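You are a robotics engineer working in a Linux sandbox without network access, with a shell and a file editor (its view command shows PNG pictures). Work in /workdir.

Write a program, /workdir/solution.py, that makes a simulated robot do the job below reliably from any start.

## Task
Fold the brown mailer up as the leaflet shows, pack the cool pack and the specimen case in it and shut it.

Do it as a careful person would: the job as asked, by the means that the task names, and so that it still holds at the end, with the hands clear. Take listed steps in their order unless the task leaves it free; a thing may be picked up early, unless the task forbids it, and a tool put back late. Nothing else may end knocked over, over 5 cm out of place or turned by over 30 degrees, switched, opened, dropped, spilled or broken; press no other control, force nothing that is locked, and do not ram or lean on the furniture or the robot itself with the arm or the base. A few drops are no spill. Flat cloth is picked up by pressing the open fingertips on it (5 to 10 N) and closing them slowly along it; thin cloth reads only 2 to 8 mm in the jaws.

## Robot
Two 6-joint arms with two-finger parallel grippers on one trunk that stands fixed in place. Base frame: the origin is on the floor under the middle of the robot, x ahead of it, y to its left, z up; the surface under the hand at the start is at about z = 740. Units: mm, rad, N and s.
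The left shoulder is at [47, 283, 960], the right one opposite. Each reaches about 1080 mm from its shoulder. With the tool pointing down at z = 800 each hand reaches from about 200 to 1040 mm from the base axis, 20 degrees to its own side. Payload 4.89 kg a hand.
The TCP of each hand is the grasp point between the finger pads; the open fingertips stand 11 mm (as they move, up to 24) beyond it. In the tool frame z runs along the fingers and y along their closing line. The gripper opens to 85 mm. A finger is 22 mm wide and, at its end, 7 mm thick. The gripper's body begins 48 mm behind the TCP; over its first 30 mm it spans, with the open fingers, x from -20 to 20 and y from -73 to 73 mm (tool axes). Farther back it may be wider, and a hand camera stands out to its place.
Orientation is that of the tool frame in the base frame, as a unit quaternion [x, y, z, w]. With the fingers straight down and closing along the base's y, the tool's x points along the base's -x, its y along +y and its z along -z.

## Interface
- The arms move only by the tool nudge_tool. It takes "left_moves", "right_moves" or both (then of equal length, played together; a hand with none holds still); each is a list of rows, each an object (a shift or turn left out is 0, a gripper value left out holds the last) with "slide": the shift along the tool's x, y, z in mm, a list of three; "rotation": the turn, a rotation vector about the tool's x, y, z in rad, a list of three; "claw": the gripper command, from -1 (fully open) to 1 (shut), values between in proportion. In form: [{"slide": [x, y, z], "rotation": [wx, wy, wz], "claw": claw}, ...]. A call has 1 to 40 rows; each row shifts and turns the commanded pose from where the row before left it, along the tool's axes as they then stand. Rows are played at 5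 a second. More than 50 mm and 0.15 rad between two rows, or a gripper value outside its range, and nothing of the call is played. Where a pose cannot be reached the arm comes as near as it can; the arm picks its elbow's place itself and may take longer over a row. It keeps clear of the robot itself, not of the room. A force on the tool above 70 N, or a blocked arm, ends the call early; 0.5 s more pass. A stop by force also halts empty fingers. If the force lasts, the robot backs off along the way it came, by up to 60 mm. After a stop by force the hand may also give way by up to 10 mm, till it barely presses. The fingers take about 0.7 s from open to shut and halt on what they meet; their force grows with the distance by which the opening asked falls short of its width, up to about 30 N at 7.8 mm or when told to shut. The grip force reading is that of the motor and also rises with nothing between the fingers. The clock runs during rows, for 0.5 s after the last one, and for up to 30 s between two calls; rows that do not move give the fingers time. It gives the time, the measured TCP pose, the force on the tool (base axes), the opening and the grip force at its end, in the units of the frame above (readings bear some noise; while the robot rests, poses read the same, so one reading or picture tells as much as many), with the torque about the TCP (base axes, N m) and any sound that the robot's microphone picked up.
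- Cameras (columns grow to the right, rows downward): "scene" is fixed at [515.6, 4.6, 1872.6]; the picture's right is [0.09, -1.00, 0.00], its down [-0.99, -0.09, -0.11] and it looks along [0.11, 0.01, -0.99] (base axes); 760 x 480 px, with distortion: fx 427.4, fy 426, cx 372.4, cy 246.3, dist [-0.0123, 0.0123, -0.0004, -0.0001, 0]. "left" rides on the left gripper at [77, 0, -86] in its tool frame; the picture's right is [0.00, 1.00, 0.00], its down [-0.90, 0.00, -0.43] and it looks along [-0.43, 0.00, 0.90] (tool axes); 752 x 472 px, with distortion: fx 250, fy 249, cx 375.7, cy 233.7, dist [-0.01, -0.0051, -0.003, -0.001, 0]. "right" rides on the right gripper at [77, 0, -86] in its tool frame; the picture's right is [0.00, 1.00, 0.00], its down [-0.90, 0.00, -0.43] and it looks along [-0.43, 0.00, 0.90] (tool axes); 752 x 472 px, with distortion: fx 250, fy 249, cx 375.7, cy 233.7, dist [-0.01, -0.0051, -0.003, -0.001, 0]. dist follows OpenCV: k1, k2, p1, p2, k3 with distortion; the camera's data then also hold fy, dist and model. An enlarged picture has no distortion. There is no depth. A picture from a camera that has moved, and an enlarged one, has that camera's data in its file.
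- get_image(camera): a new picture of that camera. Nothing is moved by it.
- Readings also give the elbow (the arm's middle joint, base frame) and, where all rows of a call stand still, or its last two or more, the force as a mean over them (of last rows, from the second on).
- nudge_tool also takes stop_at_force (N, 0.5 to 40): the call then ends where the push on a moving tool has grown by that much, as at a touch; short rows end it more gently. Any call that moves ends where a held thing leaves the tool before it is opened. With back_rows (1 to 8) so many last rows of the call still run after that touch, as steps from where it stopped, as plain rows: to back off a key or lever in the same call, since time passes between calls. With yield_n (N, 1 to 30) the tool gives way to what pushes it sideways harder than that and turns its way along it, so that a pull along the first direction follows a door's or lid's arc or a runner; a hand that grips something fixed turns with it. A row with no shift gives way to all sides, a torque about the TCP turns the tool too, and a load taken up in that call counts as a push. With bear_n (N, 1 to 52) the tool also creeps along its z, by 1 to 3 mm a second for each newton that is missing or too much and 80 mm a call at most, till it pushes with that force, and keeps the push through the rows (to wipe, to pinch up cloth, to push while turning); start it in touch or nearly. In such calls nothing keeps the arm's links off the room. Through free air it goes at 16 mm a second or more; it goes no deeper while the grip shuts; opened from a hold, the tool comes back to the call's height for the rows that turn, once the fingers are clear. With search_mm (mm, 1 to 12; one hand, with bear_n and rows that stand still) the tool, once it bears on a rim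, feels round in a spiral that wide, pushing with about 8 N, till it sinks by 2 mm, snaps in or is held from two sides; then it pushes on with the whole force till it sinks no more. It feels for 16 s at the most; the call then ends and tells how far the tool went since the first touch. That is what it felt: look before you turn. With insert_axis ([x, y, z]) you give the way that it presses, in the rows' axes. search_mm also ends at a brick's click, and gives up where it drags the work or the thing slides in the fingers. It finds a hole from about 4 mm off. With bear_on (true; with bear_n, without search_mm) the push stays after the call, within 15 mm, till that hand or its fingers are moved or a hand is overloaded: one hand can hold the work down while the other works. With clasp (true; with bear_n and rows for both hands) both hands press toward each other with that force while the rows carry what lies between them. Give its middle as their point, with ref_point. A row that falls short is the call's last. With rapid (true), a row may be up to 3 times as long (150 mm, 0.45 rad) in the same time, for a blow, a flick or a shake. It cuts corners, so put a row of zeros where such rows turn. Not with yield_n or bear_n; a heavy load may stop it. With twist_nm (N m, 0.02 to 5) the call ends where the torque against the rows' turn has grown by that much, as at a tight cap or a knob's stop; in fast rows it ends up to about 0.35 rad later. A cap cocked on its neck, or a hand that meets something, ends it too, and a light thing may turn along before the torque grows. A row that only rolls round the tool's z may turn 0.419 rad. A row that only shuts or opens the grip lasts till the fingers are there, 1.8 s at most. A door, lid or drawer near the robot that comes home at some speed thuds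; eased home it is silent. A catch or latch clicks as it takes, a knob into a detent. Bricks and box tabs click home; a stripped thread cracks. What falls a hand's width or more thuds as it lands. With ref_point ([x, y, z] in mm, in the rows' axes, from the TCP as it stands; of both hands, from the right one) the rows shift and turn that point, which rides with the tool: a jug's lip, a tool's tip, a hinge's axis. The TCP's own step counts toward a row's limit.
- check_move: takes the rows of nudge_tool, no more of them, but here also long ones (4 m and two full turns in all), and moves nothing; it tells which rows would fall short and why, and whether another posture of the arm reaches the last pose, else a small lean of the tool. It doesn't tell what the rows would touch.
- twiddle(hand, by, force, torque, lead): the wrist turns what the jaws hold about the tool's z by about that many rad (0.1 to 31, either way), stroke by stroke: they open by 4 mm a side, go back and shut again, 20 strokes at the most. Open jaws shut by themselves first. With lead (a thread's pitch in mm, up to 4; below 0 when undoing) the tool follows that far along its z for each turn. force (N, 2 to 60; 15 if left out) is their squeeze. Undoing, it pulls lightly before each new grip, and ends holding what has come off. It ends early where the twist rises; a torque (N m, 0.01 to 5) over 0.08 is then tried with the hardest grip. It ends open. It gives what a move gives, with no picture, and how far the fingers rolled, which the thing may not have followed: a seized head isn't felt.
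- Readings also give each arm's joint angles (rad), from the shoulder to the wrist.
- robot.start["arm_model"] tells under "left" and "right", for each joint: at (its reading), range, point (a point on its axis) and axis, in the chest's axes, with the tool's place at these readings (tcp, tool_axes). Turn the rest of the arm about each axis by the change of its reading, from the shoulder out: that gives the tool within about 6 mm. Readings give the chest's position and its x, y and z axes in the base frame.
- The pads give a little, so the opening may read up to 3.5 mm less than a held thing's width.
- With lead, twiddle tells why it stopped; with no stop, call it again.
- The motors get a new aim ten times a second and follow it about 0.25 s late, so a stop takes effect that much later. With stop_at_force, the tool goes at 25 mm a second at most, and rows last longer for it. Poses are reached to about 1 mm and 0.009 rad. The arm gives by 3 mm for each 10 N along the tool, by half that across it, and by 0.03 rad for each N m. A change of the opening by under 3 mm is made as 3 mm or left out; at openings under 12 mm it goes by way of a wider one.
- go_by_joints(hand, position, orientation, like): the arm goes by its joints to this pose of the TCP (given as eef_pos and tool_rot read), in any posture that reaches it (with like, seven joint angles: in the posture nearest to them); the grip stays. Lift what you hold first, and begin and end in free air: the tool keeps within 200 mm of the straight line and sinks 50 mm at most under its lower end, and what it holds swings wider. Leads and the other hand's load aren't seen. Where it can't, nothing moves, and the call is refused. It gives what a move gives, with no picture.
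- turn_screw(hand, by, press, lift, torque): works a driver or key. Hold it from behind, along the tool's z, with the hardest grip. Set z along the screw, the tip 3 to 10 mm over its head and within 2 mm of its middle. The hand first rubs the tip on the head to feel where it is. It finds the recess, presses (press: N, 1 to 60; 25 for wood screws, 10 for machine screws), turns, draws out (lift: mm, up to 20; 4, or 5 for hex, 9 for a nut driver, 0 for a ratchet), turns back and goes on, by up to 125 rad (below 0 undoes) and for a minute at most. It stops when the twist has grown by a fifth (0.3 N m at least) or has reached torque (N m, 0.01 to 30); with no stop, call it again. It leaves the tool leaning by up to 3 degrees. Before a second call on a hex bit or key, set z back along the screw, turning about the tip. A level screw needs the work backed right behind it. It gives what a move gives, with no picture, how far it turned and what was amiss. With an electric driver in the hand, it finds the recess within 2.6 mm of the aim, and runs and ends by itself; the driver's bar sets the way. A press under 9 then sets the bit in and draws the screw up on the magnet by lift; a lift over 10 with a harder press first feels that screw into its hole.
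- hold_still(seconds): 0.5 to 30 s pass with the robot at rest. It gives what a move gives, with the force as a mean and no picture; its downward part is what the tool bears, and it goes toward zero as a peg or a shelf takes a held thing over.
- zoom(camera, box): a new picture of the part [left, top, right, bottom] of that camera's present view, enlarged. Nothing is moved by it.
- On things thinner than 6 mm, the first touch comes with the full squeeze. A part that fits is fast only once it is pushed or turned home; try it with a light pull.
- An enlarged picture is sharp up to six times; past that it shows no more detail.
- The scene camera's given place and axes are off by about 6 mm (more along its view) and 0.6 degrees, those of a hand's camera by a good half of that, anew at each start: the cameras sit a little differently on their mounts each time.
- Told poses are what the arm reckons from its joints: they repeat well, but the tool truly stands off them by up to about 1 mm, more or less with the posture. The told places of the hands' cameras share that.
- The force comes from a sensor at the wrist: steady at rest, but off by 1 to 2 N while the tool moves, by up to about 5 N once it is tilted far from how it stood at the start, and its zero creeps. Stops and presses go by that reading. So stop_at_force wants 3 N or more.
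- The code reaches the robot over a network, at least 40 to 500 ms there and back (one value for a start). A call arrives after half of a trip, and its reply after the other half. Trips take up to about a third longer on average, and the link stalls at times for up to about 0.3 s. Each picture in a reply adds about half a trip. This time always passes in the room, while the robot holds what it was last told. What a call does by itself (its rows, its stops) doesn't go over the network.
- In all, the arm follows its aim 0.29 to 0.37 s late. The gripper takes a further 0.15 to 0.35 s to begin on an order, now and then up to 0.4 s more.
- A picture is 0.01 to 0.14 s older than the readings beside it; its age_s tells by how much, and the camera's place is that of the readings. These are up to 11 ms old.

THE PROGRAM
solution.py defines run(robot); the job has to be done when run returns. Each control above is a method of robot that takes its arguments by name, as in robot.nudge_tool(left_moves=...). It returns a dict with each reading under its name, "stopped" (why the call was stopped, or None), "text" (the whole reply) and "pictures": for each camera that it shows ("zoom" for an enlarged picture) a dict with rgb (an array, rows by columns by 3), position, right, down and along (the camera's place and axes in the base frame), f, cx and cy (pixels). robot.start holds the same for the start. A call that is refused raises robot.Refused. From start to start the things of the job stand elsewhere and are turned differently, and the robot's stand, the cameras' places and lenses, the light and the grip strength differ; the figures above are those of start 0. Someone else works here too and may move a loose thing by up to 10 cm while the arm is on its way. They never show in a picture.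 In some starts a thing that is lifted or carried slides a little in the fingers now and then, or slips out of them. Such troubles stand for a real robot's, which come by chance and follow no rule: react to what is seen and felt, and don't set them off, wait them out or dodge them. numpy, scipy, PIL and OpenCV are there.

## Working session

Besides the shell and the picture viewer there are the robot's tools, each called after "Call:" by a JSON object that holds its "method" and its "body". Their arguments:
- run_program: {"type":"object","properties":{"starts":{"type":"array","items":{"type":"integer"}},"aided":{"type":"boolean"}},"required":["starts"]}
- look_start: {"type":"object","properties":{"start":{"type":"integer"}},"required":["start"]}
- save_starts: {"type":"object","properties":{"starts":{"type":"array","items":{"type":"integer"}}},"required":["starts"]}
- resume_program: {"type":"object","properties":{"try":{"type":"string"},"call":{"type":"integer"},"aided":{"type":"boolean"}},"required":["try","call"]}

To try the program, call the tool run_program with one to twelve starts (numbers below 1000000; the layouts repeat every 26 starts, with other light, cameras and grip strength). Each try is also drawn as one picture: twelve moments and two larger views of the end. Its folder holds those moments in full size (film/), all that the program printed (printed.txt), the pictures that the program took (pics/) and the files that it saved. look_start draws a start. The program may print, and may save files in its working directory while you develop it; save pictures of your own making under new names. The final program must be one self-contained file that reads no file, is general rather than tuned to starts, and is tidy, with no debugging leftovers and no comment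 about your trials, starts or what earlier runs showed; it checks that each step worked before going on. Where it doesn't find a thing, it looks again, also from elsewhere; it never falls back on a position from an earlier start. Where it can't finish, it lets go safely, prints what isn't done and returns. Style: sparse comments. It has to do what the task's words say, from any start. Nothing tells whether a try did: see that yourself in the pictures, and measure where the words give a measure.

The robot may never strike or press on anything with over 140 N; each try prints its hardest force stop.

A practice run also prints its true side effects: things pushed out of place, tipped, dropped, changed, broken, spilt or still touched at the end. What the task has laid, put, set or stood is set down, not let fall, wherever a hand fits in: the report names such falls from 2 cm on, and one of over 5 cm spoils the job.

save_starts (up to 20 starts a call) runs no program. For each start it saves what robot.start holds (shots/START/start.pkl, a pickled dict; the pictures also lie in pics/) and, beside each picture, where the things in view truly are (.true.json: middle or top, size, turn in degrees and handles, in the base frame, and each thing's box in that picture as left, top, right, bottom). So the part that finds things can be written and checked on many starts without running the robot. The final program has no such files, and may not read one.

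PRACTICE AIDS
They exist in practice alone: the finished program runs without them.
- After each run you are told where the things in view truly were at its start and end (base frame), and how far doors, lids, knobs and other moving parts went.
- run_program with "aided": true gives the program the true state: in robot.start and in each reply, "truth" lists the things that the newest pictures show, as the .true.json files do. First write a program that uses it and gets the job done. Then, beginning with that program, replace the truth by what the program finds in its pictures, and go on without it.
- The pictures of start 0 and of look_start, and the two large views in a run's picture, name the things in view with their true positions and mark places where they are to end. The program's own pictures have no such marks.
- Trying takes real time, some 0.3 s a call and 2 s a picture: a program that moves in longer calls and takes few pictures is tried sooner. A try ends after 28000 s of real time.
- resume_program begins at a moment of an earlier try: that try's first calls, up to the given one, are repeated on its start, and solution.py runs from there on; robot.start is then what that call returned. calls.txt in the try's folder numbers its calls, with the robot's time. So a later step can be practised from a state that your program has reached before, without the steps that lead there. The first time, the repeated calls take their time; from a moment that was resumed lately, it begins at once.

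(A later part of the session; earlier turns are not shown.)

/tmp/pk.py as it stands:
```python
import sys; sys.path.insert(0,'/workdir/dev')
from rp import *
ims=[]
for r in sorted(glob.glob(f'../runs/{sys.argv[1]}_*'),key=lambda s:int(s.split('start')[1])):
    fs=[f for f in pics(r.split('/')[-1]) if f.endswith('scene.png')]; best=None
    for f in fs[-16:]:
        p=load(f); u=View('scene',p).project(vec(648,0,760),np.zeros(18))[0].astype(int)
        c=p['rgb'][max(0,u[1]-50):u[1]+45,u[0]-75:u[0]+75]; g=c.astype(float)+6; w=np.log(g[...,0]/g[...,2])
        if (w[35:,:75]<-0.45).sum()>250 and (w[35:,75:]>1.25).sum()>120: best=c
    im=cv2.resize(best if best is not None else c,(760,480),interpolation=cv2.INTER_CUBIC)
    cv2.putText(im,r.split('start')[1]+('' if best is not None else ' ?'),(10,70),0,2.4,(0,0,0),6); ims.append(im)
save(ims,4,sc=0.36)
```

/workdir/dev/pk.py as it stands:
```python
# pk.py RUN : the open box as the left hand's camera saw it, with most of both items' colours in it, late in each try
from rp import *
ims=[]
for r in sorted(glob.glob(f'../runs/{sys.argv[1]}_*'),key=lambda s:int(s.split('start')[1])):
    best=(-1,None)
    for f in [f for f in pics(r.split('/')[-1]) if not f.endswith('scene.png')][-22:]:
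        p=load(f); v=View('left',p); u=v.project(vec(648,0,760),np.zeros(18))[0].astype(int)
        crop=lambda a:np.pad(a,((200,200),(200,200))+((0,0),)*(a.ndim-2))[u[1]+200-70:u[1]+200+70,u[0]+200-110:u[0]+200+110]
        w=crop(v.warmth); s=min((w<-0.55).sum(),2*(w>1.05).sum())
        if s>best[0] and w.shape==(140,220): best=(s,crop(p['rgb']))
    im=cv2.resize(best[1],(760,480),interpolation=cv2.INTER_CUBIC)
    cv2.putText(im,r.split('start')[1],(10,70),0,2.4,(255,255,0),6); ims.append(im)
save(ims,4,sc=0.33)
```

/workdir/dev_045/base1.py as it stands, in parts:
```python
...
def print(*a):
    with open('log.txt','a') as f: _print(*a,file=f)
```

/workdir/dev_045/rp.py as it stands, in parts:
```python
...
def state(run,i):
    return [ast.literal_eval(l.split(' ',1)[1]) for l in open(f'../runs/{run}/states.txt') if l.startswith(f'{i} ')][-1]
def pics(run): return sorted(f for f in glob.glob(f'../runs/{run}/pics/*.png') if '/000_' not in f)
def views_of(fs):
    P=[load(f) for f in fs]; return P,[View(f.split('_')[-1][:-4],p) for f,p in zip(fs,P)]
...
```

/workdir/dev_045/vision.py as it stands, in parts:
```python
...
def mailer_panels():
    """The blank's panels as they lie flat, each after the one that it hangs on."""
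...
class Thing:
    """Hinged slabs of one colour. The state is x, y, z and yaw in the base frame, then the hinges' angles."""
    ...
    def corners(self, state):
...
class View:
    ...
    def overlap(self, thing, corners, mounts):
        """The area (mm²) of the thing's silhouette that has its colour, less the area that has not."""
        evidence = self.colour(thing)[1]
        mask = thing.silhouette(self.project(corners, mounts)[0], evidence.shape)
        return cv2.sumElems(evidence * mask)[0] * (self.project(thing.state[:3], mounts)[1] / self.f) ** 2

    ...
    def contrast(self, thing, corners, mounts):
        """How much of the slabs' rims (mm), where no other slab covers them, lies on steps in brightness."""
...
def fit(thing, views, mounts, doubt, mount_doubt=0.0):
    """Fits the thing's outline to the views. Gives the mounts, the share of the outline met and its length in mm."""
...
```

View /tmp/a.png

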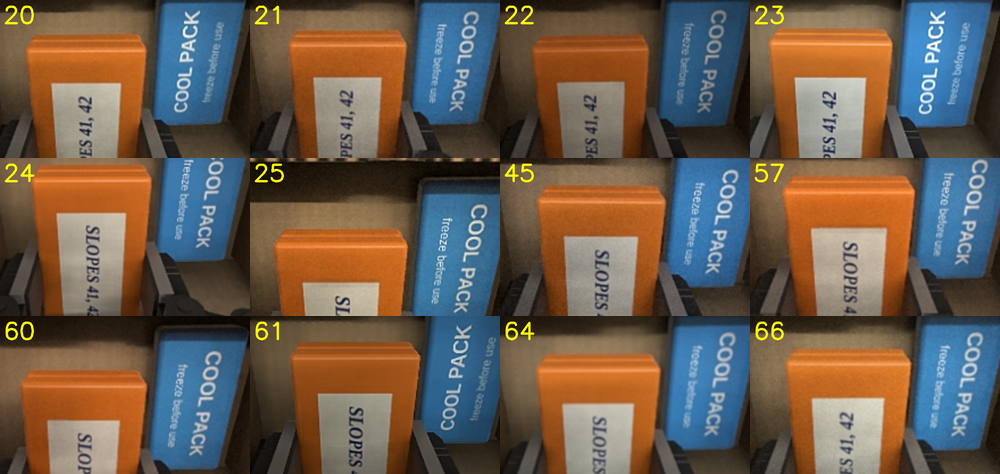

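```bash
cd /workdir/dev; sed -i "s/if s>best\[0\] and w.shape==(140,220)/if s>best[0] and w.shape==(140,220) and p['position'][2]>1000/; s/with most of both items' colours in it/from a raised hand/" pk.py; python3 pk.py 047
cat > lid.py <<'E'
# lid.py : score curves over the lid's angle for the final looks of all complete tries
from rp import *
import rp,pickle,re
rp.log=lambda *a:None
out={}
for r in sorted(glob.glob('../runs/04[347]_*')):
    r=r.split('/')[-1]
    if r=='044_start35': continue
    fs=pics(r)[-3:]; P,V=views_of(fs)
    m=Thing("mailer", mailer_panels(), 3, 0.36)
    for k in m.slot: m[k]=95 if 'wing' in k else 90
    m.state[0]=648
    mounts,share,L=fit(m,V,np.zeros(18),np.r_[20,20,0,5,np.zeros(16)],1)
    A=np.arange(60,106,3); O=[];C=[]
    m['flap']=105
    for a in A:
        m['lid']=a; cs=m.corners(m.state); O.append(sum(v.overlap(m,cs,mounts) for v in V)); C.append(8*sum(v.contrast(m,cs,mounts) for v in V))
    O=np.array(O);C=np.array(C); s=O+C-4*abs(A-91)
    print(r[2:],round(share,2),'best',A[s.argmax()],'overlap',np.round(O-O.max())[5:11].astype(int),'contrast',np.round(C-C[10])[5:13].astype(int),flush=True)
E
python3 lid.py
```

```text
3_start10 0.99 best 93 overlap [-2796 -1856  -997  -253     0     0] contrast [-2130 -1935 -1149  -234   358     0   555   166]
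3_start17 0.78 best 87 overlap [-3417 -2262 -1182  -279     0     0] contrast [-2002 -1800 -1111  -211   309     0   206    25]
3_start2 0.99 best 93 overlap [-2871 -1860 -1014  -259     0     0] contrast [-1536 -1314 -1220  -366   162     0   584   122]
3_start6 0.99 best 87 overlap [-2963 -1934 -1039  -267     0     0] contrast [-2534 -2269 -1384  -298   465     0   412    63]
3_start7 1.0 best 93 overlap [-2797 -1855 -1000  -246     0     0] contrast [-1670 -1595 -1041  -333   146     0   532   376]
4_start26 1.0 best 93 overlap [-2753 -1806  -992  -260     0     0] contrast [-1711 -1505 -1214  -528   150     0   513    91]
4_start27 0.99 best 93 overlap [-2806 -1900 -1010  -263     0     0] contrast [-2477 -2276 -1620  -627     5     0   505   258]
4_start29 0.99 best 93 overlap [-2969 -1891 -1027  -262     0     0] contrast [-2376 -1764  -567   164   348     0   902   142]
4_start30 0.99 best 93 overlap [-2690 -1793  -972  -244     0     0] contrast [-2166 -1984 -1354  -585   114     0   433   419]
4_start37 0.98 best 93 overlap [-2747 -1882 -1032  -267     0     0] contrast [-1886 -2105 -1472  -692    28     0   311   322]
4_start38 1.0 best 93 overlap [-2740 -1834  -986  -230     0     0] contrast [-2322 -1778 -1025   -65   232     0   714   282]
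4_start39 1.0 best 93 overlap [-2782 -1854 -1002  -247     0     0] contrast [-2187 -1674  -623    46   389     0   663   132]
4_start40 0.99 best 96 overlap [-2834 -1894 -1031  -267     0     0] contrast [-2434 -2255 -1538  -557    -1     0   314   428]
4_start41 0.99 best 93 overlap [-2841 -1917  -993  -275     0     0] contrast [-1409 -1274  -915  -561   108     0   551    37]
4_start42 0.99 best 93 overlap [-2819 -1832  -970  -257     0     0] contrast [-1976 -1022  -251   103   155     0   784   151]
4_start44 1.0 best 93 overlap [-2851 -1984 -1048  -296     0     0] contrast [-1891 -1404  -744  -291    48     0   506   208]
7_start20 0.99 best 93 overlap [-2732 -1806  -975  -236     0     0] contrast [-2363 -2048 -1430  -519  -213     0   374   135]
7_start21 0.99 best 93 overlap [-2765 -1840  -990  -269     0     0] contrast [-1715 -1570  -937  -132   423     0   684   432]
7_start22 0.77 best 93 overlap [-2746 -1904  -992  -277     0     0] contrast [-2491 -2077 -1324  -447   194     0   322    63]
7_start23 1.0 best 87 overlap [-2825 -1879 -1010  -274     0     0] contrast [-2108 -1793 -1043  -159   570     0   233   -28]
7_start24 0.98 best 93 overlap [-3731 -2511 -1424  -431   -65   -65] contrast [-2684 -2223 -1357  -428   421     0   607   -17]
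7_start25 1.0 best 93 overlap [-2841 -1929 -1045  -264     0     0] contrast [-2092 -1866  -939   151   608     0   667   533]
7_start45 1.0 best 93 overlap [-3003 -1966 -1074  -281     0     0] contrast [-2242 -1750 -1161  -344    66     0   675    52]
7_start57 1.0 best 93 overlap [-2797 -1848 -1009  -241     0     0] contrast [-2080 -1548  -696  -151   317     0   568   122]
7_start60 1.0 best 93 overlap [-2842 -1901 -1047  -277     0     0] contrast [-2838 -2683 -1912  -774  -477     0   346   122]
7_start61 0.99 best 93 overlap [-2855 -1915  -982  -268     0     0] contrast [-1842 -1919 -1298  -357   174     0   482   281]
7_start64 1.0 best 93 overlap [-2848 -1891 -1031  -266     0     0] contrast [-2367 -1617  -924    80   410     0   590   346]
7_start66 0.98 best 93 overlap [-2788 -1894 -1036  -265     0     0] contrast [-2267 -1303  -859  -387   298     0   545   145]
```

View /tmp/a.png

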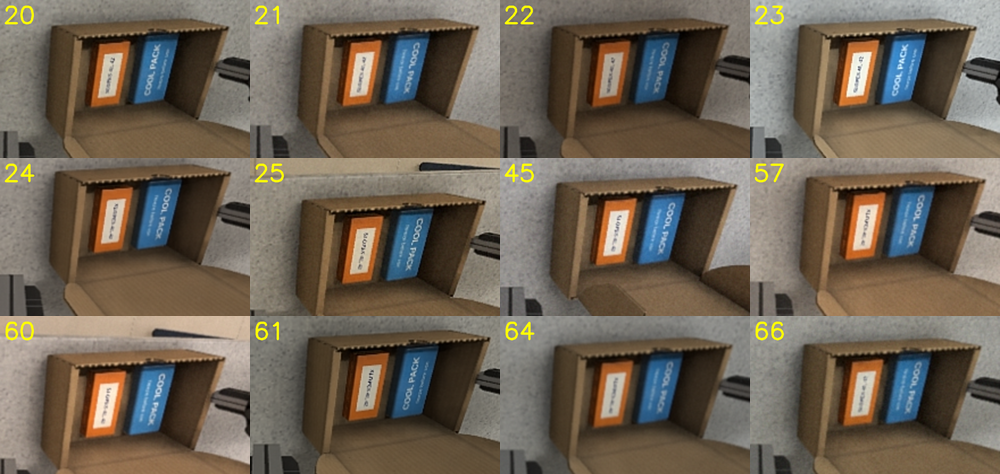

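```bash
cd /workdir; md5sum solution.py dev_045/solution_final.py; wc -l solution.py; cat dev/main.py; cat dev/tail.py; cat dev/final.sh
```

```text
3f8edb9c51672e67a3e63da6b503b3ad  solution.py
3f8edb9c51672e67a3e63da6b503b3ad  dev_045/solution_final.py
1221 solution.py


def let_go(rig):
    """Sets down what is held, loosens the jaws and draws both hands off the work."""
    for hand in NAME:
        rig.sync(hand)
    if rig.load:
        rig.touch(rig.load, (0, 0, -90), 3)
        rig.load = None
    for hand in NAME:
        gap = rig.read(hand, "finger_gap")
        loose = shifted(rig.now(hand), gap=min(85, gap + 20) if gap > 1 else 0)
        back = shifted(loose, *(-60 * loose.rot[:, 2]))
        rig.move({hand: [loose, loose, back, shifted(back, z=60)]}, step=15)


def until(rig, action, goals, tries=3):
    """Repeats an action until it is seen to have worked; goals gives hinges' (usual, least) angles."""
    checked = {part: least for part, (_, least) in goals.items() if least}
    for _ in range(tries):
        trouble = None
        try:
            action()
        except Failed as why:
            log('TROUBLE', why)
            trouble = why
            let_go(rig)
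        for part, (usual, _) in goals.items():
            rig.mailer[part] = usual
        rig.inspect(checked)
        short = [part for part, least in checked.items() if rig.mailer[part] < least]
        if not short and (checked or not trouble):
            return
    raise trouble or Failed(f"the {short[0]} stands at only {rig.mailer[short[0]]:.0f} degrees")


def steps_of(rig):
    """The job as a list of (what it does, action, goals)."""
    job = [("lay the blank out", lambda: lay_out(rig), {}),
           ("bend a wing", lambda: bend_wing(rig), {"right wing": (32, 22)}),
           ("lift the lid", lambda: lift_lid(rig), {"back wall": (48, 36)}),
           ("fold the back wall", lambda: crease_back_wall(rig), {"back wall": (77, 69)})]

    def both(what, action, goals):
        for hand, side in NAME.items():
            job.append((what.format(side), lambda hand=hand: action(rig, hand),
                        {part.format(side): angles for part, angles in goals.items()}))

    both("crease the {} inner wall", bend_inner_wall, {"{} inner wall": (40, 28)})
    job.append(("fold the front wall", lambda: fold_front_wall(rig), {"front wall": (79, 69)}))
    both("fold the {} ears in", fold_ears,
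         {"back wall": (71, 0), "front wall": (73, 0), "{} back ear": (84, 72), "{} front ear": (87, 72)})
    both("raise the {} wall", raise_side, {"{} inner wall": (33, 0), "{} outer wall": (40, 24)})
    both("roll the {} wall in", roll_side, {"{} outer wall": (90, 80)})
    job += [("pack the cool pack", lambda: pack_cool_pack(rig), {}),
            ("pack the specimen case", lambda: pack(rig, RIGHT), {})]
    both("fold the {} wing", fold_wing, {"{} wing": (95, 85)})
    job += [("bend the tuck flap", lambda: bend_flap(rig), {"flap": (44, 25)}),
            ("shut the lid", lambda: shut_lid(rig), {"lid": (91, 84), "flap": (105, 75)})]
    return job


def run(robot):
    rig = Worker(robot)
    job = steps_of(rig)
    for done, (what, action, goals) in enumerate(job):
        try:
            until(rig, action, goals)
        except (Failed, robot.Refused) as why:
            print(f"Could not {what}: {why}.")
            print("Not done:", ", ".join(step[0] for step in job[done:]))
            let_go(rig)
            return
    print("The mailer is folded, packed and shut.")
#!/bin/bash
cd /workdir/dev
cat core.py vision.py worker.py prep.py stages.py main.py tail.py | grep -v '^ *\(log\|show\|peek\)(' > ../solution.py
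python3 -m py_compile ../solution.py; wc -l ../solution.py; python3 -m pyflakes ../solution.py 2>/dev/null
```

```bash
cd /workdir; cat solution.py | sed -n 1,620p
```

```text
"""Folds a roll-end mailer, packs a cool pack and a specimen case in it and shuts it."""
import re
from collections import namedtuple

import cv2
import numpy as np
from scipy.spatial import KDTree
from scipy.spatial.transform import Rotation

# The mailer's frame: origin on the table under the middle of its floor, x to the right,
# y toward the lid, z up. A hand is +1 (right) or -1 (left). Lengths in mm, angles in degrees.
RIGHT, LEFT = 1, -1
NAME = {RIGHT: "right", LEFT: "left"}
TABLE_Z = 740.0
DOWN = np.array([[0.0, -1, 0], [-1, 0, 0], [0, 0, -1]])
Pose = namedtuple("Pose", "tip rot gap")


class Failed(Exception):
    pass


def vec(*a):
    return np.array(a, float)


def unit(v):
    return np.asarray(v, float) / np.linalg.norm(v)


def sin(a):
    return np.sin(np.radians(a))


def cos(a):
    return np.cos(np.radians(a))


def wrap(a):
    return (a + 180) % 360 - 180


def turn(axis, a):
    return Rotation.from_euler(axis, a, degrees=True).as_matrix()


def steps(a, b, size):
    return np.linspace(a, b, int(np.ceil(abs(b - a) / size)) + 1)


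def tip_length(gap):
    """How far the fingertips stand beyond the TCP at this opening."""
    return np.sqrt(57.5 ** 2 - (gap / 2 - 5.5) ** 2) - 33.2


def pose(hand, x, y, z, yaw=0, out=0, back=0, gap=0):
    """Fingertips at a point, the hand turned by yaw and leant outward and back; mirrored for the left."""
    rot = turn("y", hand * out) @ turn("x", -back) @ turn("z", hand * yaw) @ DOWN
    return Pose(vec(hand * x, y, z), rot, gap)


def shifted(p, x=0, y=0, z=0, gap=None):
    return Pose(p.tip + vec(x, y, z), p.rot, p.gap if gap is None else gap)


class Rig:
    """Moves the hands through poses given in the mailer's frame."""

    def __init__(self, robot):
        self.robot = robot
        self.last = robot.start
        self.origin, self.yaw = vec(650, 0, TABLE_Z), -90.0
        self.aim, self.gap = {}, {}
        self.load, self.clicks = None, 0
        for hand in NAME:
            self.gap[hand] = min(85.0, self.read(hand, "finger_gap"))
            self.sync(hand)

    @property
    def axes(self):
        return turn("z", self.yaw)

    def set_frame(self, x, y, yaw):
        self.origin, self.yaw = vec(x, y, TABLE_Z), yaw

    def to_base(self, p):
        return self.origin + np.asarray(p, float) @ self.axes.T

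    def to_frame(self, p):
        return (np.asarray(p, float) - self.origin) @ self.axes

    def note(self, reply):
        self.last = reply
        self.clicks += reply["text"].count("click")

    def read(self, hand, what):
        return self.last[f"{NAME[hand]}_{what}"]

    def measured(self, hand):
        return vec(*self.read(hand, "eef_pos")), Rotation.from_quat(self.read(hand, "tool_rot")).as_matrix()

    def sync(self, hand):
        self.aim[hand] = self.measured(hand)

    def _in_frame(self, tcp, rot, gap):
        return Pose(self.to_frame(tcp + rot[:, 2] * tip_length(gap)), self.axes.T @ rot, gap)

    def now(self, hand):
        """The commanded pose."""
        return self._in_frame(*self.aim[hand], self.gap[hand])

    def tip(self, hand):
        """Where the fingertips are measured to be."""
        return self._in_frame(*self.measured(hand), self.read(hand, "finger_gap")).tip

    def force(self, hand):
        return vec(*self.read(hand, "force")) @ self.axes

    def _sample(self, hand, path, step, swing):
        out, a = [], self.now(hand)
        for b in path:
            rotvec = Rotation.from_matrix(a.rot.T @ b.rot).as_rotvec()
            n = max(1, np.linalg.norm(b.tip - a.tip) / step, np.degrees(np.linalg.norm(rotvec)) / swing,
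                    abs(b.gap - a.gap) / 15)
            n = int(np.ceil(n - 1e-6))
            for t in np.arange(1, n + 1) / n:
                out.append(Pose(a.tip + t * (b.tip - a.tip), a.rot @ Rotation.from_rotvec(t * rotvec).as_matrix(),
                                a.gap + t * (b.gap - a.gap)))
            a = b
        return out

    def _row(self, hand, p):
        rot = self.axes @ p.rot
        tcp = self.to_base(p.tip) - rot[:, 2] * tip_length(p.gap)
        was, was_rot = self.aim[hand]
        row = {"slide": (was_rot.T @ (tcp - was)).tolist(),
               "rotation": Rotation.from_matrix(was_rot.T @ rot).as_rotvec().tolist()}
        if abs(p.gap - self.gap[hand]) > 1e-6:
            row["claw"] = float(np.clip(1 - p.gap / 42.5, -1, 1))
        self.aim[hand], self.gap[hand] = (tcp, rot), p.gap
        return row

    def move(self, paths, step=38, swing=8, **options):
        """Plays {hand: [poses]}; tells whether it ran to its end."""
        samples = {hand: self._sample(hand, path, step, swing) for hand, path in paths.items()}
        count = max(map(len, samples.values()))
        for first in range(0, count, 40):
            rows = {f"{NAME[hand]}_moves": [self._row(hand, poses[min(i, len(poses) - 1)])
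                                            for i in range(first, min(count, first + 40))]
                    for hand, poses in samples.items()}
            self.note(self.robot.nudge_tool(**rows, **options))
            stop = self.last["stopped"]
            if stop:
                found = re.search(r"row (\d+)", stop)
                row = first + (int(found.group(1)) - 1 if found else 0)
                rest = {hand: poses[min(row, len(poses) - 1):] for hand, poses in samples.items()}
                for hand in paths:
                    self.sync(hand)
                    self.gap[hand] = rest[hand][0].gap
                # Card that slides out between the jaws reads as a lost load.
                if "left the tool" in stop and self.load is None:
                    return self.move(rest, step, swing, **options)
                return False
        return True

    def error(self, hand):
        (a, a_rot), (b, b_rot) = self.aim[hand], self.measured(hand)
        return np.linalg.norm(a - b), np.degrees(Rotation.from_matrix(a_rot.T @ b_rot).magnitude())

    def work(self, hand, path, step=8, swing=8):
        """A move in touch with something."""
        if not self.move({hand: path}, step, swing):
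            raise Failed(f"the {NAME[hand]} hand was stopped: {self.last['stopped']}")

    def travel(self, paths, step=38):
        """A move that ends in free air, exactly at the last pose."""
        for _ in range(3):
            if not self.move(paths, step):
                raise Failed(f"a hand was stopped on its way: {self.last['stopped']}")
            paths = {hand: path[-1:] for hand, path in paths.items()
                     if self.error(hand)[0] > 1.5 or self.error(hand)[1] > 1.0}
            if not paths:
                return
            for hand in paths:
                self.sync(hand)
        if any(np.linalg.norm(self.tip(hand) - path[-1].tip) > 4 for hand, path in paths.items()):
            raise Failed("a pose is out of reach")

    def touch(self, hand, shift, force=4):
        """Goes on by shift till it touches; tells whether it did."""
        return not self.move({hand: [shifted(self.now(hand), *shift)]}, step=2, stop_at_force=force)

    def hold(self, hand, force, lean=(0, 0), rows=5):
        """Presses down, a little along lean, and keeps pressing while the other hand works."""
        p = self.now(hand)
        axis = p.rot.T @ unit([*lean, -1])
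        self.move({hand: [p] * rows}, bear_n=force, bear_on=True, insert_axis=axis.tolist())
        self.sync(hand)

    def rest(self, seconds=0.6):
        self.note(self.robot.hold_still(seconds=seconds))


Panel = namedtuple("Panel", "parent hinge axis outlines")
CAMERAS = ("scene", "left", "right")
# How far each camera may sit off its told place (mm) and axes (degrees).
MOUNT_DOUBT = np.repeat([7, 0.6, 3.5, 0.35, 3.5, 0.35], 3)
ARM_RADIUS = 62


def box(x0, x1, y0, y1):
    return [(x0, y0), (x1, y0), (x1, y1), (x0, y1)]


def mailer_panels():
    """The blank's panels as they lie flat, each after the one that it hangs on."""
    flap = [(83, 242), (83, 278), (81.5, 285.7), (77, 292), (70.7, 296.5), (63, 298)]
    ear = [(95, 66), (152, 66), (152, 104), (127, 117), (95, 120)]
    wing = [(87, 125), (100, 128), (115, 141), (128, 158), (139, 178), (139, 218), (87, 235)]
    inner = [[(166, -59), (224.5, -56), (224.5, 56), (166, 59)], box(224, 227.5, 23, 42), box(224, 227.5, -42, -23)]
    panels = {
        "floor": Panel(None, None, None, [box(-98, 98, -61.5, 61.5)]),
        "front wall": Panel("floor", (0, -61.5), (-1, 0), [box(-95, 95, -122, -61.5)]),
        "back wall": Panel("floor", (0, 61.5), (1, 0), [box(-95, 95, 61.5, 123)]),
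        "lid": Panel("back wall", (0, 123), (1, 0), [box(-87, 87, 123, 242)]),
        "flap": Panel("lid", (0, 242), (1, 0), [flap + [(-x, y) for x, y in flap[::-1]]]),
    }
    for hand, side in NAME.items():
        for name, parent, x, outlines in (
                ("outer wall", "floor", 98, [box(98, 159, -62, 62)]),
                ("wall top", f"{side} outer wall", 159, [box(159, 166, -61, 61)]),
                ("inner wall", f"{side} wall top", 166, inner),
                ("front ear", "front wall", 95, [np.multiply(ear, (1, -1))]),
                ("back ear", "back wall", 95, [ear]),
                ("wing", "lid", 87, [wing])):
            panels[f"{side} {name}"] = Panel(parent, (hand * x, 0), (0, -hand),
                                             [np.multiply(outline, (hand, 1)) for outline in outlines])
    return panels


class Thing:
    """Hinged slabs of one colour. The state is x, y, z and yaw in the base frame, then the hinges' angles."""

    def __init__(self, name, panels, thickness, warmth):
        self.name, self.panels, self.thickness, self.warmth = name, panels, thickness, warmth
        self.slot = {part: 3 + i for i, part in enumerate(panels) if i}
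        self.size = np.ptp(panels[next(iter(panels))].outlines[0], axis=0)
        self.state, self.known = np.r_[700, 0, TABLE_Z, -90, np.zeros(len(self.slot))], False
        self.axes = np.array([(*panels[part].axis, 0) for part in self.slot], float).reshape(-1, 3)
        self.flat, self.slabs = {}, []
        for part, panel in panels.items():
            solids = [[(x, y, z) for z in (0, thickness) for x, y in outline] for outline in panel.outlines]
            self.flat[part] = np.vstack(solids)
            for solid in solids:
                first = self.slabs[-1][-1] + 1 if self.slabs else 0
                self.slabs.append(first + np.arange(len(solid)))

    def __getitem__(self, part):
        return self.state[self.slot[part]]

    def __setitem__(self, part, angle):
        self.state[self.slot[part]] = angle

    def corners(self, state):
        folds = Rotation.from_rotvec(self.axes * np.radians(state[4:, None])).as_matrix() if self.slot else ()
        placed, out = {}, []
        for part, panel in self.panels.items():
            if panel.parent is None:
                rot, at = turn("z", state[3]), state[:3]
            else:
                (rot, at), fold = placed[panel.parent], folds[self.slot[part] - 4]
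                hinge = vec(*panel.hinge, self.thickness / 2)
                rot, at = rot @ fold, at + rot @ (hinge - fold @ hinge)
            placed[part] = rot, at
            out.append(self.flat[part] @ rot.T + at)
        return np.vstack(out)

    def silhouette(self, points, shape):
        mask = np.zeros(shape, np.uint8)
        fine = np.round(np.clip(points, -5000, 5000) * 16).astype(np.int32)
        for slab in self.slabs:
            cv2.fillConvexPoly(mask, cv2.convexHull(fine[slab]), 1, shift=4)
        return mask


def slab(name, length, width, warmth):
    outline = box(-length / 2, length / 2, -width / 2, width / 2)
    return Thing(name, {name: Panel(None, None, None, [outline])}, 18, warmth)


def sample(image, points, outside=0.0):
    points = points.astype(np.float32).reshape(-1, points.shape[-2], 2)
    return cv2.remap(image, points, None, cv2.INTER_LINEAR, borderValue=outside)


class View:
    """A picture, reduced to how much warmer than the table each pixel is."""

    def __init__(self, camera, picture, arms=()):
        self.slot = 6 * CAMERAS.index(camera)
        self.position = vec(*picture["position"])
        self.rot = np.transpose([picture[axis] for axis in ("right", "down", "along")])
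        self.f, self.centre = picture["f"], vec(picture["cx"], picture["cy"])
        rgb = np.asarray(picture["rgb"], np.float32)
        if picture.get("dist") is not None:
            lens, plain = ([[self.f, 0, self.centre[0]], [0, fy, self.centre[1]], [0, 0, 1]]
                           for fy in (picture["fy"], self.f))
            rgb = cv2.undistort(rgb, np.array(lens), vec(*picture["dist"]), None, np.array(plain))
        rgb = cv2.GaussianBlur(rgb, (0, 0), 0.7) + 6
        warmth, self.light = np.log(rgb[..., 0] / rgb[..., 2]), np.log(rgb[..., 1])
        grey = (rgb[..., 1] > 75) & (np.abs(warmth - 0.15) < 0.3)
        if not grey.any():
            grey[:] = True
        self.warmth = warmth - np.percentile(warmth[grey], 25)
        black = (self.light < np.median(self.light[grey]) - 0.75) & (np.abs(self.warmth) < 0.29)
        self.black = cv2.morphologyEx(black.astype(np.uint8), cv2.MORPH_OPEN, np.ones((3, 3), np.uint8))
        for (u, v), depth in (self.project(point, 0 * MOUNT_DOUBT) for point in arms):
            if depth > 1.3 * ARM_RADIUS:
                cv2.circle(self.black, (int(u), int(v)), int(self.f * ARM_RADIUS / depth), 1, cv2.FILLED)
        self.maps = {}

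    def project(self, points, mounts):
        mount = mounts[self.slot:self.slot + 6]
        q = ((points - self.position) @ self.rot - mount[:3]) @ cv2.Rodrigues(np.radians(mount[3:]))[0]
        depth = np.maximum(q[..., 2], 10)
        return self.f * q[..., :2] / depth[..., None] + self.centre, depth

    def colour(self, thing):
        """Per pixel: the share of the thing's colour, and evidence for (+1) or against (-1) it, 0 where hidden."""
        if thing.name not in self.maps:
            share = self.warmth / thing.warmth
            hidden = self.black.copy()
            evidence = np.clip((share - 0.62) / 0.2, -1, 1)
            if thing.slot:
                hidden |= (share < -0.5) | (share > 2.9)
            else:
                # The print on the packed things is white.
                rims, _ = cv2.findContours((evidence > 0).astype(np.uint8), cv2.RETR_EXTERNAL, cv2.CHAIN_APPROX_SIMPLE)
                for rim in rims:
                    cv2.fillConvexPoly(evidence, cv2.convexHull(rim), 1)
            evidence[cv2.dilate(hidden, np.ones((3, 3), np.uint8)) > 0] = 0
            self.maps[thing.name] = share, evidence
        return self.maps[thing.name]

    def overlap(self, thing, corners, mounts):
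        """The area (mm²) of the thing's silhouette that has its colour, less the area that has not."""
        evidence = self.colour(thing)[1]
        mask = thing.silhouette(self.project(corners, mounts)[0], evidence.shape)
        return cv2.sumElems(evidence * mask)[0] * (self.project(thing.state[:3], mounts)[1] / self.f) ** 2

    def rims(self, thing, corners, mounts):
        """Spots every 6 mm round each slab: corner numbers a and b, share t of the way, pixel, normal, mm per pixel."""
        points, depth = self.project(corners, mounts)
        spots = []
        for solid in thing.slabs:
            hull = solid[cv2.convexHull(points[solid].astype(np.float32), returnPoints=False)[:, 0]]
            for a, b in zip(hull, np.roll(hull, -1)):
                n = int(np.linalg.norm(points[a] - points[b]) * min(depth[[a, b]]) / self.f / 6)
                if min(depth[[a, b]]) > 25:
                    spots += [(a, b, (i + 0.5) / n) for i in range(n)]
        a, b, t = np.array(spots or [(0, 1, 0)]).T
        a, b = a.astype(int), b.astype(int)
        along = points[b] - points[a]
        normal = along[:, ::-1] * (1, -1) / (np.linalg.norm(along, axis=1)[:, None] + 1e-9)
        return a, b, t, points[a] + t[:, None] * along, normal, (depth[a] + t * (depth[b] - depth[a])) / self.f

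    def contrast(self, thing, corners, mounts):
        """How much of the slabs' rims (mm), where no other slab covers them, lies on steps in brightness."""
        a, b, t, at, normal, scale = self.rims(thing, corners, mounts)
        line = at[:, None] + vec(-2, 2)[:, None] * normal[:, None]
        step = np.abs(np.diff(sample(self.light, line))[:, 0])
        seen = np.abs(sample(self.colour(thing)[1], line)).min(1) > 0.5
        rays = corners[a] + t[:, None] * (corners[b] - corners[a]) - self.position
        for solid in thing.slabs:
            face = corners[solid].reshape(2, -1, 3).mean(0) - self.position
            sides = rays @ np.cross(face, np.roll(face, 1, 0)).T
            up = unit(corners[solid[len(face)]] - corners[solid[0]])
            seen &= (np.abs(rays @ up) < abs(face[0] @ up) + 2) | (sides.min(1) * sides.max(1) < 0)
        crowd = KDTree(at[seen]).query_ball_point(at[seen], 4 / scale[seen], return_length=True)
        return 6 * np.sum((np.minimum(step[seen] / 0.25, 1) - 0.25) / crowd)

    def edges(self, thing, corners, mounts, reach):
        """Looks across the thing's outline for the real one, up to reach mm away."""
        share, evidence = self.colour(thing)
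        mask = thing.silhouette(self.project(corners, mounts)[0], share.shape).astype(np.float32)
        a, b, t, at, normal, scale = self.rims(thing, corners, mounts)
        free = sample(mask, at[:, None] + vec(2, 4, 6)[:, None] * normal[:, None], 1).max(1) < 0.5
        span = int(min(40, max(3, reach / scale.min()))) + 4
        offsets = np.arange(-span, span + 1.0)
        line = at[:, None] + offsets[:, None] * normal[:, None]
        level, sign = sample(share, line), sample(evidence, line)
        drop = (level[:, :-2] - level[:, 2:])[:, 1:-1]
        middle = offsets[3:-3]
        near = np.abs(middle) * scale[:, None] <= np.maximum(reach, 2 * scale[:, None])
        fits = near & (sign[:, :-6] > 0.3) & (sign[:, 6:] < -0.2) & (level[:, :-6] - level[:, 6:] > 0.35)
        score = np.where(fits, drop[:, 1:-1] / (1 + (middle * scale[:, None] / reach) ** 2), 0)
        best, rows = score.argmax(1), np.arange(len(at))
        before, peak, after = (drop[rows, best + i] for i in range(3))
        offset = middle[best] + np.clip((after - before) / np.maximum(2 * (2 * peak - before - after), 1e-3), -1, 1)
        found = free & (score[rows, best] > 0)
        clear = free & (np.abs(sign[:, [span - 3, span + 3]]).min(1) > 0.2)
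        target = np.sum(at * normal, 1) + offset

        def misfit(corners, mounts):
            points = self.project(corners, mounts)[0]
            off = np.sum((points[a] + t[:, None] * (points[b] - points[a])) * normal, 1) - target
            return (off * np.minimum(scale, 1.3))[found]

        return misfit, np.sum(clear | found)

    def top_down(self, image, mounts, xs, ys, z=TABLE_Z):
        """The image as it lies on a level plane; rows go along x and columns along y."""
        points, depth = self.project(np.stack(np.broadcast_arrays(xs[:, None], ys, z), -1), mounts)
        return sample(image, np.where(depth[..., None] > 10, points, -9))


def fit(thing, views, mounts, doubt, mount_doubt=0.0):
    """Fits the thing's outline to the views. Gives the mounts, the share of the outline met and its length in mm."""
    n = len(thing.state)
    u, prior = np.r_[thing.state, mounts], np.r_[thing.state, 0 * mounts]
    doubt = np.r_[doubt, mount_doubt * MOUNT_DOUBT]
    free = np.flatnonzero(doubt)
    for reach in (20, 14, 10, 6, 4, 3):
        misfits, counts = zip(*(view.edges(thing, thing.corners(u[:n]), u[n:], reach) for view in views))

        def residual(v):
            corners = thing.corners(v[:n])
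            return np.concatenate([misfit(corners, v[n:]) for misfit in misfits])

        r = residual(u)
        slope = np.transpose([(residual(u + 0.01 * (np.arange(len(u)) == i)) - r) / 0.01 for i in free])
        step = np.zeros(len(free))
        for _ in range(6):
            weight = 1 / (1 + ((r + slope @ step) / (reach / 4)) ** 2) / (reach / 3) ** 2
            step = -np.linalg.solve(slope.T * weight @ slope + np.diag(doubt[free] ** -2.0),
                                    slope.T @ (weight * r) + (u - prior)[free] / doubt[free] ** 2)
        u[free] += step
    thing.state = u[:n]
    met = np.sum(np.abs(r + slope @ step) < 2)
    return u[n:], met / max(1, sum(counts)), 6 * met


def search(thing, views, mounts, yaws):
    """Puts the thing where, on the whole table, its silhouette matches best."""
    cell, radius = (4, 90) if thing.slot else (3, 24)
    xs, ys = np.arange(200, 1300, cell), np.arange(-900, 900, cell)
    z = TABLE_Z + thing.thickness
    grounds = [view.top_down(view.colour(thing)[1], mounts, xs, ys, z) for view in views]
    on_table = ((xs > 480) & (xs < 1000))[:, None] & (np.abs(ys) < 640)
    best = (-np.inf,)
    for yaw in yaws:
        corners, score = thing.corners(np.r_[thing.state[:3], yaw, thing.state[4:]]), 0
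        for view, ground in zip(views, grounds):
            rays = corners - view.position
            cast = view.position + rays * (z - view.position[2]) / np.minimum(rays[:, 2:], -50)
            mask = thing.silhouette((cast - thing.state[:3])[:, 1::-1] / cell + radius, (2 * radius + 1,) * 2)
            rim = cv2.dilate(mask, np.ones((9, 9), np.uint8)) - mask
            score = score + cv2.filter2D(ground, -1, mask.astype(np.float32) - rim, borderType=cv2.BORDER_CONSTANT)
        i, j = np.unravel_index(np.argmax(np.where(on_table, score, -np.inf)), score.shape)
        best = max(best, (score[i, j], xs[i], ys[j], yaw))
    thing.state[[0, 1, 3]] = best[1:]


def sweep(thing, views, mounts, part, low, high):
    """Sets a hinge to the angle that matches the views best; in doubt it stays near the expected one."""
    expected, angles, scores = thing[part], steps(low, high, 3), []
    for angle in angles:
        thing[part] = angle
        corners = thing.corners(thing.state)
        match = sum(view.overlap(thing, corners, mounts) + 8 * view.contrast(thing, corners, mounts) for view in views)
        scores.append(match - 4 * abs(angle - expected))
    thing[part] = angles[np.argmax(scores)]


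def ground_step(views, mounts, xs, ys, shade):
    """How much shade(view) grows over a short way along x, wherever the ground is plain."""
    total, count = 0, 0
    for view in views:
        plain = cv2.erode(((view.black == 0) & (np.abs(view.warmth) < 0.27)).astype(np.float32), np.ones((3, 3)))
        (near, a), (far, b) = ([view.top_down(image, mounts, xs + d, ys) for image in (shade(view), plain)]
                               for d in (-6, 6))
        total, count = total + (far - near) * (a * b > 0.99), count + (a * b > 0.99)
    return total / np.maximum(count, 1)


def table_edge(views, mounts):
    """The x of the table's front edge, where the warmer floor ends."""
    xs = np.arange(400, 650, 2.0)
    step = ground_step(views, mounts, xs, np.arange(-500, 500, 6.0), lambda view: -view.warmth)
    line = cv2.blur(np.percentile(step, 70, axis=1)[:, None], (1, 5))[:, 0]
    return xs[line.argmax()] if line.max() > 0.035 else None


def leaflet_foot(views, mounts):
    """The nearest x of the bright leaflet that stands behind the work."""
    xs, ys = np.arange(800, 1250, 3.0), np.arange(-450, 450, 6.0)
    bright = (ground_step(views, mounts, xs, ys, lambda view: view.light) > 0.16).astype(np.uint8)
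    lines = cv2.connectedComponentsWithStats(cv2.morphologyEx(bright, cv2.MORPH_OPEN, np.ones((2, 2))))[2][1:]
    feet = [xs[top] for _, top, width, _, _ in lines if width * 6 > 120]
    return min(feet, default=xs[-1])


def look_pose(hand, elsewhere=False):
    return pose(hand, 300, -120, 300) if elsewhere else pose(hand, 210, -50, 210, out=15)


class Worker(Rig):
    """A rig that keeps track of the mailer and the two things to be packed."""

    def __init__(self, robot):
        super().__init__(robot)
        self.mailer = Thing("mailer", mailer_panels(), 3, 0.36)
        self.items = {LEFT: slab("cool pack", 100, 52, -0.95), RIGHT: slab("specimen case", 88, 44, 1.25)}
        self.mounts, self.mount_doubt = np.zeros(len(MOUNT_DOUBT)), 1.0
        self.edge = self.foot = None
        self.placed = False

    def arm_points(self, hand):
        """Points along an arm's links, in the base frame."""
        model = self.robot.start["arm_model"][NAME[hand]]
        rot, at, joints = np.transpose(self.last["chest axes"]), vec(*self.last["chest position"]), []
        angles = self.read(hand, "joint angles")
        for angle, zero, point, axis in zip(angles, model["at"], model["point"], model["axis"]):
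            joints.append(at + rot @ point)
            rot = rot @ Rotation.from_rotvec(vec(*axis) * (angle - zero)).as_matrix()
            at = joints[-1] - rot @ point
        return [p for a, b in zip(joints, joints[1:]) for p in np.linspace(a, b, 2 + int(np.linalg.norm(b - a) / 25))]

    def views(self, cameras=CAMERAS):
        arms = self.arm_points(LEFT) + self.arm_points(RIGHT)
        return [View(camera, self.robot.get_image(camera=camera)["pictures"][camera], arms) for camera in cameras]

    def stand_back(self, elsewhere=False):
        self.travel({hand: [look_pose(hand, elsewhere)] for hand in NAME})

    def track(self, views, swung=()):
        """Finds the mailer in these views, near where it was or else anywhere; tells whether it did."""
        mailer, was = self.mailer, self.mailer.state.copy()
        flat = np.abs(was[4:]).max() < 8
        for anywhere in (False, True)[not mailer.known:]:
            if anywhere:
                yaws = np.arange(-180, 180, 6) if flat else was[3] + np.arange(-45, 45, 3)
                search(mailer, views if flat else views[:1], self.mounts, yaws)
            for part in swung:
                sweep(mailer, views, self.mounts, part, 0, 120)
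            hinges = [4 if 8 < mailer[part] < 84 else 0.7 for part in mailer.slot]
            mounts, share, length = fit(mailer, views, self.mounts, np.r_[20, 20, 0, 5, hinges], self.mount_doubt)
            if share > (0.7 if flat else 0.55) and length > 300:
                self.mounts, mailer.known = mounts, True
                return True
            mailer.state = was.copy()
        return False

    def follow(self):
        """Moves the frame onto the mailer; gives how far that was."""
        x, y, _, yaw = self.mailer.state[:4]
        if abs(wrap(yaw + 90)) > 30:
            raise Failed("the mailer has turned too far")
        way = np.hypot(x - self.origin[0], y - self.origin[1]) + 3 * abs(wrap(yaw - self.yaw))
        self.set_frame(x, y, wrap(yaw))
        return way

    def inspect(self, swung=()):
        """Draws both hands back and looks at the mailer; swung names the hinges that may stand anyhow."""
        for elsewhere in (False, True):
            self.stand_back(elsewhere)
            views = self.views()
            if self.track(views, swung):
                if self.placed:
                    self.follow()
                return views
        raise Failed("the mailer is not to be seen")

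    def spot(self, item, views, z=TABLE_Z):
        """Finds an item in these views, near where it was or else anywhere; tells whether it did."""
        was = item.state.copy()
        for anywhere in (False, True)[not item.known:]:
            item.state[2] = z
            if anywhere:
                search(item, views, self.mounts, range(0, 180, 15))
            _, share, length = fit(item, views, self.mounts, vec(30, 30, 0, 20))
            corners = item.corners(item.state)
            cover = max(view.overlap(item, corners, self.mounts) for view in views) / item.size.prod()
            if share > 0.3 and length > 90 and cover > 0.5:
                item.known = True
                return True
            item.state = was.copy()
        return False

    def look_for(self, what, finder, views):
        """What finder makes of these views or, failing that, of new ones from two other places."""
        found = finder(views)
        for elsewhere in (True, False):
            if not found:
                self.stand_back(elsewhere)
                found = finder(self.views())
        if not found:
            raise Failed(f"the {what} is not to be seen")
        return found

    def find(self, item, views):
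        self.look_for(item.name, lambda views: self.spot(item, views), views)

    def calibrate(self):
        """Works out how the cameras sit from views of the flat blank with the hands turned two ways."""
        self.placed = True
        views = self.inspect()
        self.travel({hand: [pose(hand, 170, 70, 210, yaw=100)] for hand in NAME})
        if not self.track(views + self.views(CAMERAS[1:])):
            raise Failed("the cameras disagree about the mailer")
        self.mount_doubt = 0.0


def grip_pose(rig, item, spare):
    """Upright jaws across the item's middle, their tips just above its foot."""
    x, y, z = rig.to_frame(item.state[:3])
    return pose(RIGHT, x, y, z + 4, yaw=(item.state[3] - rig.yaw) % 180 - 90, gap=item.size[1] + spare)


def pick(rig, item):
```

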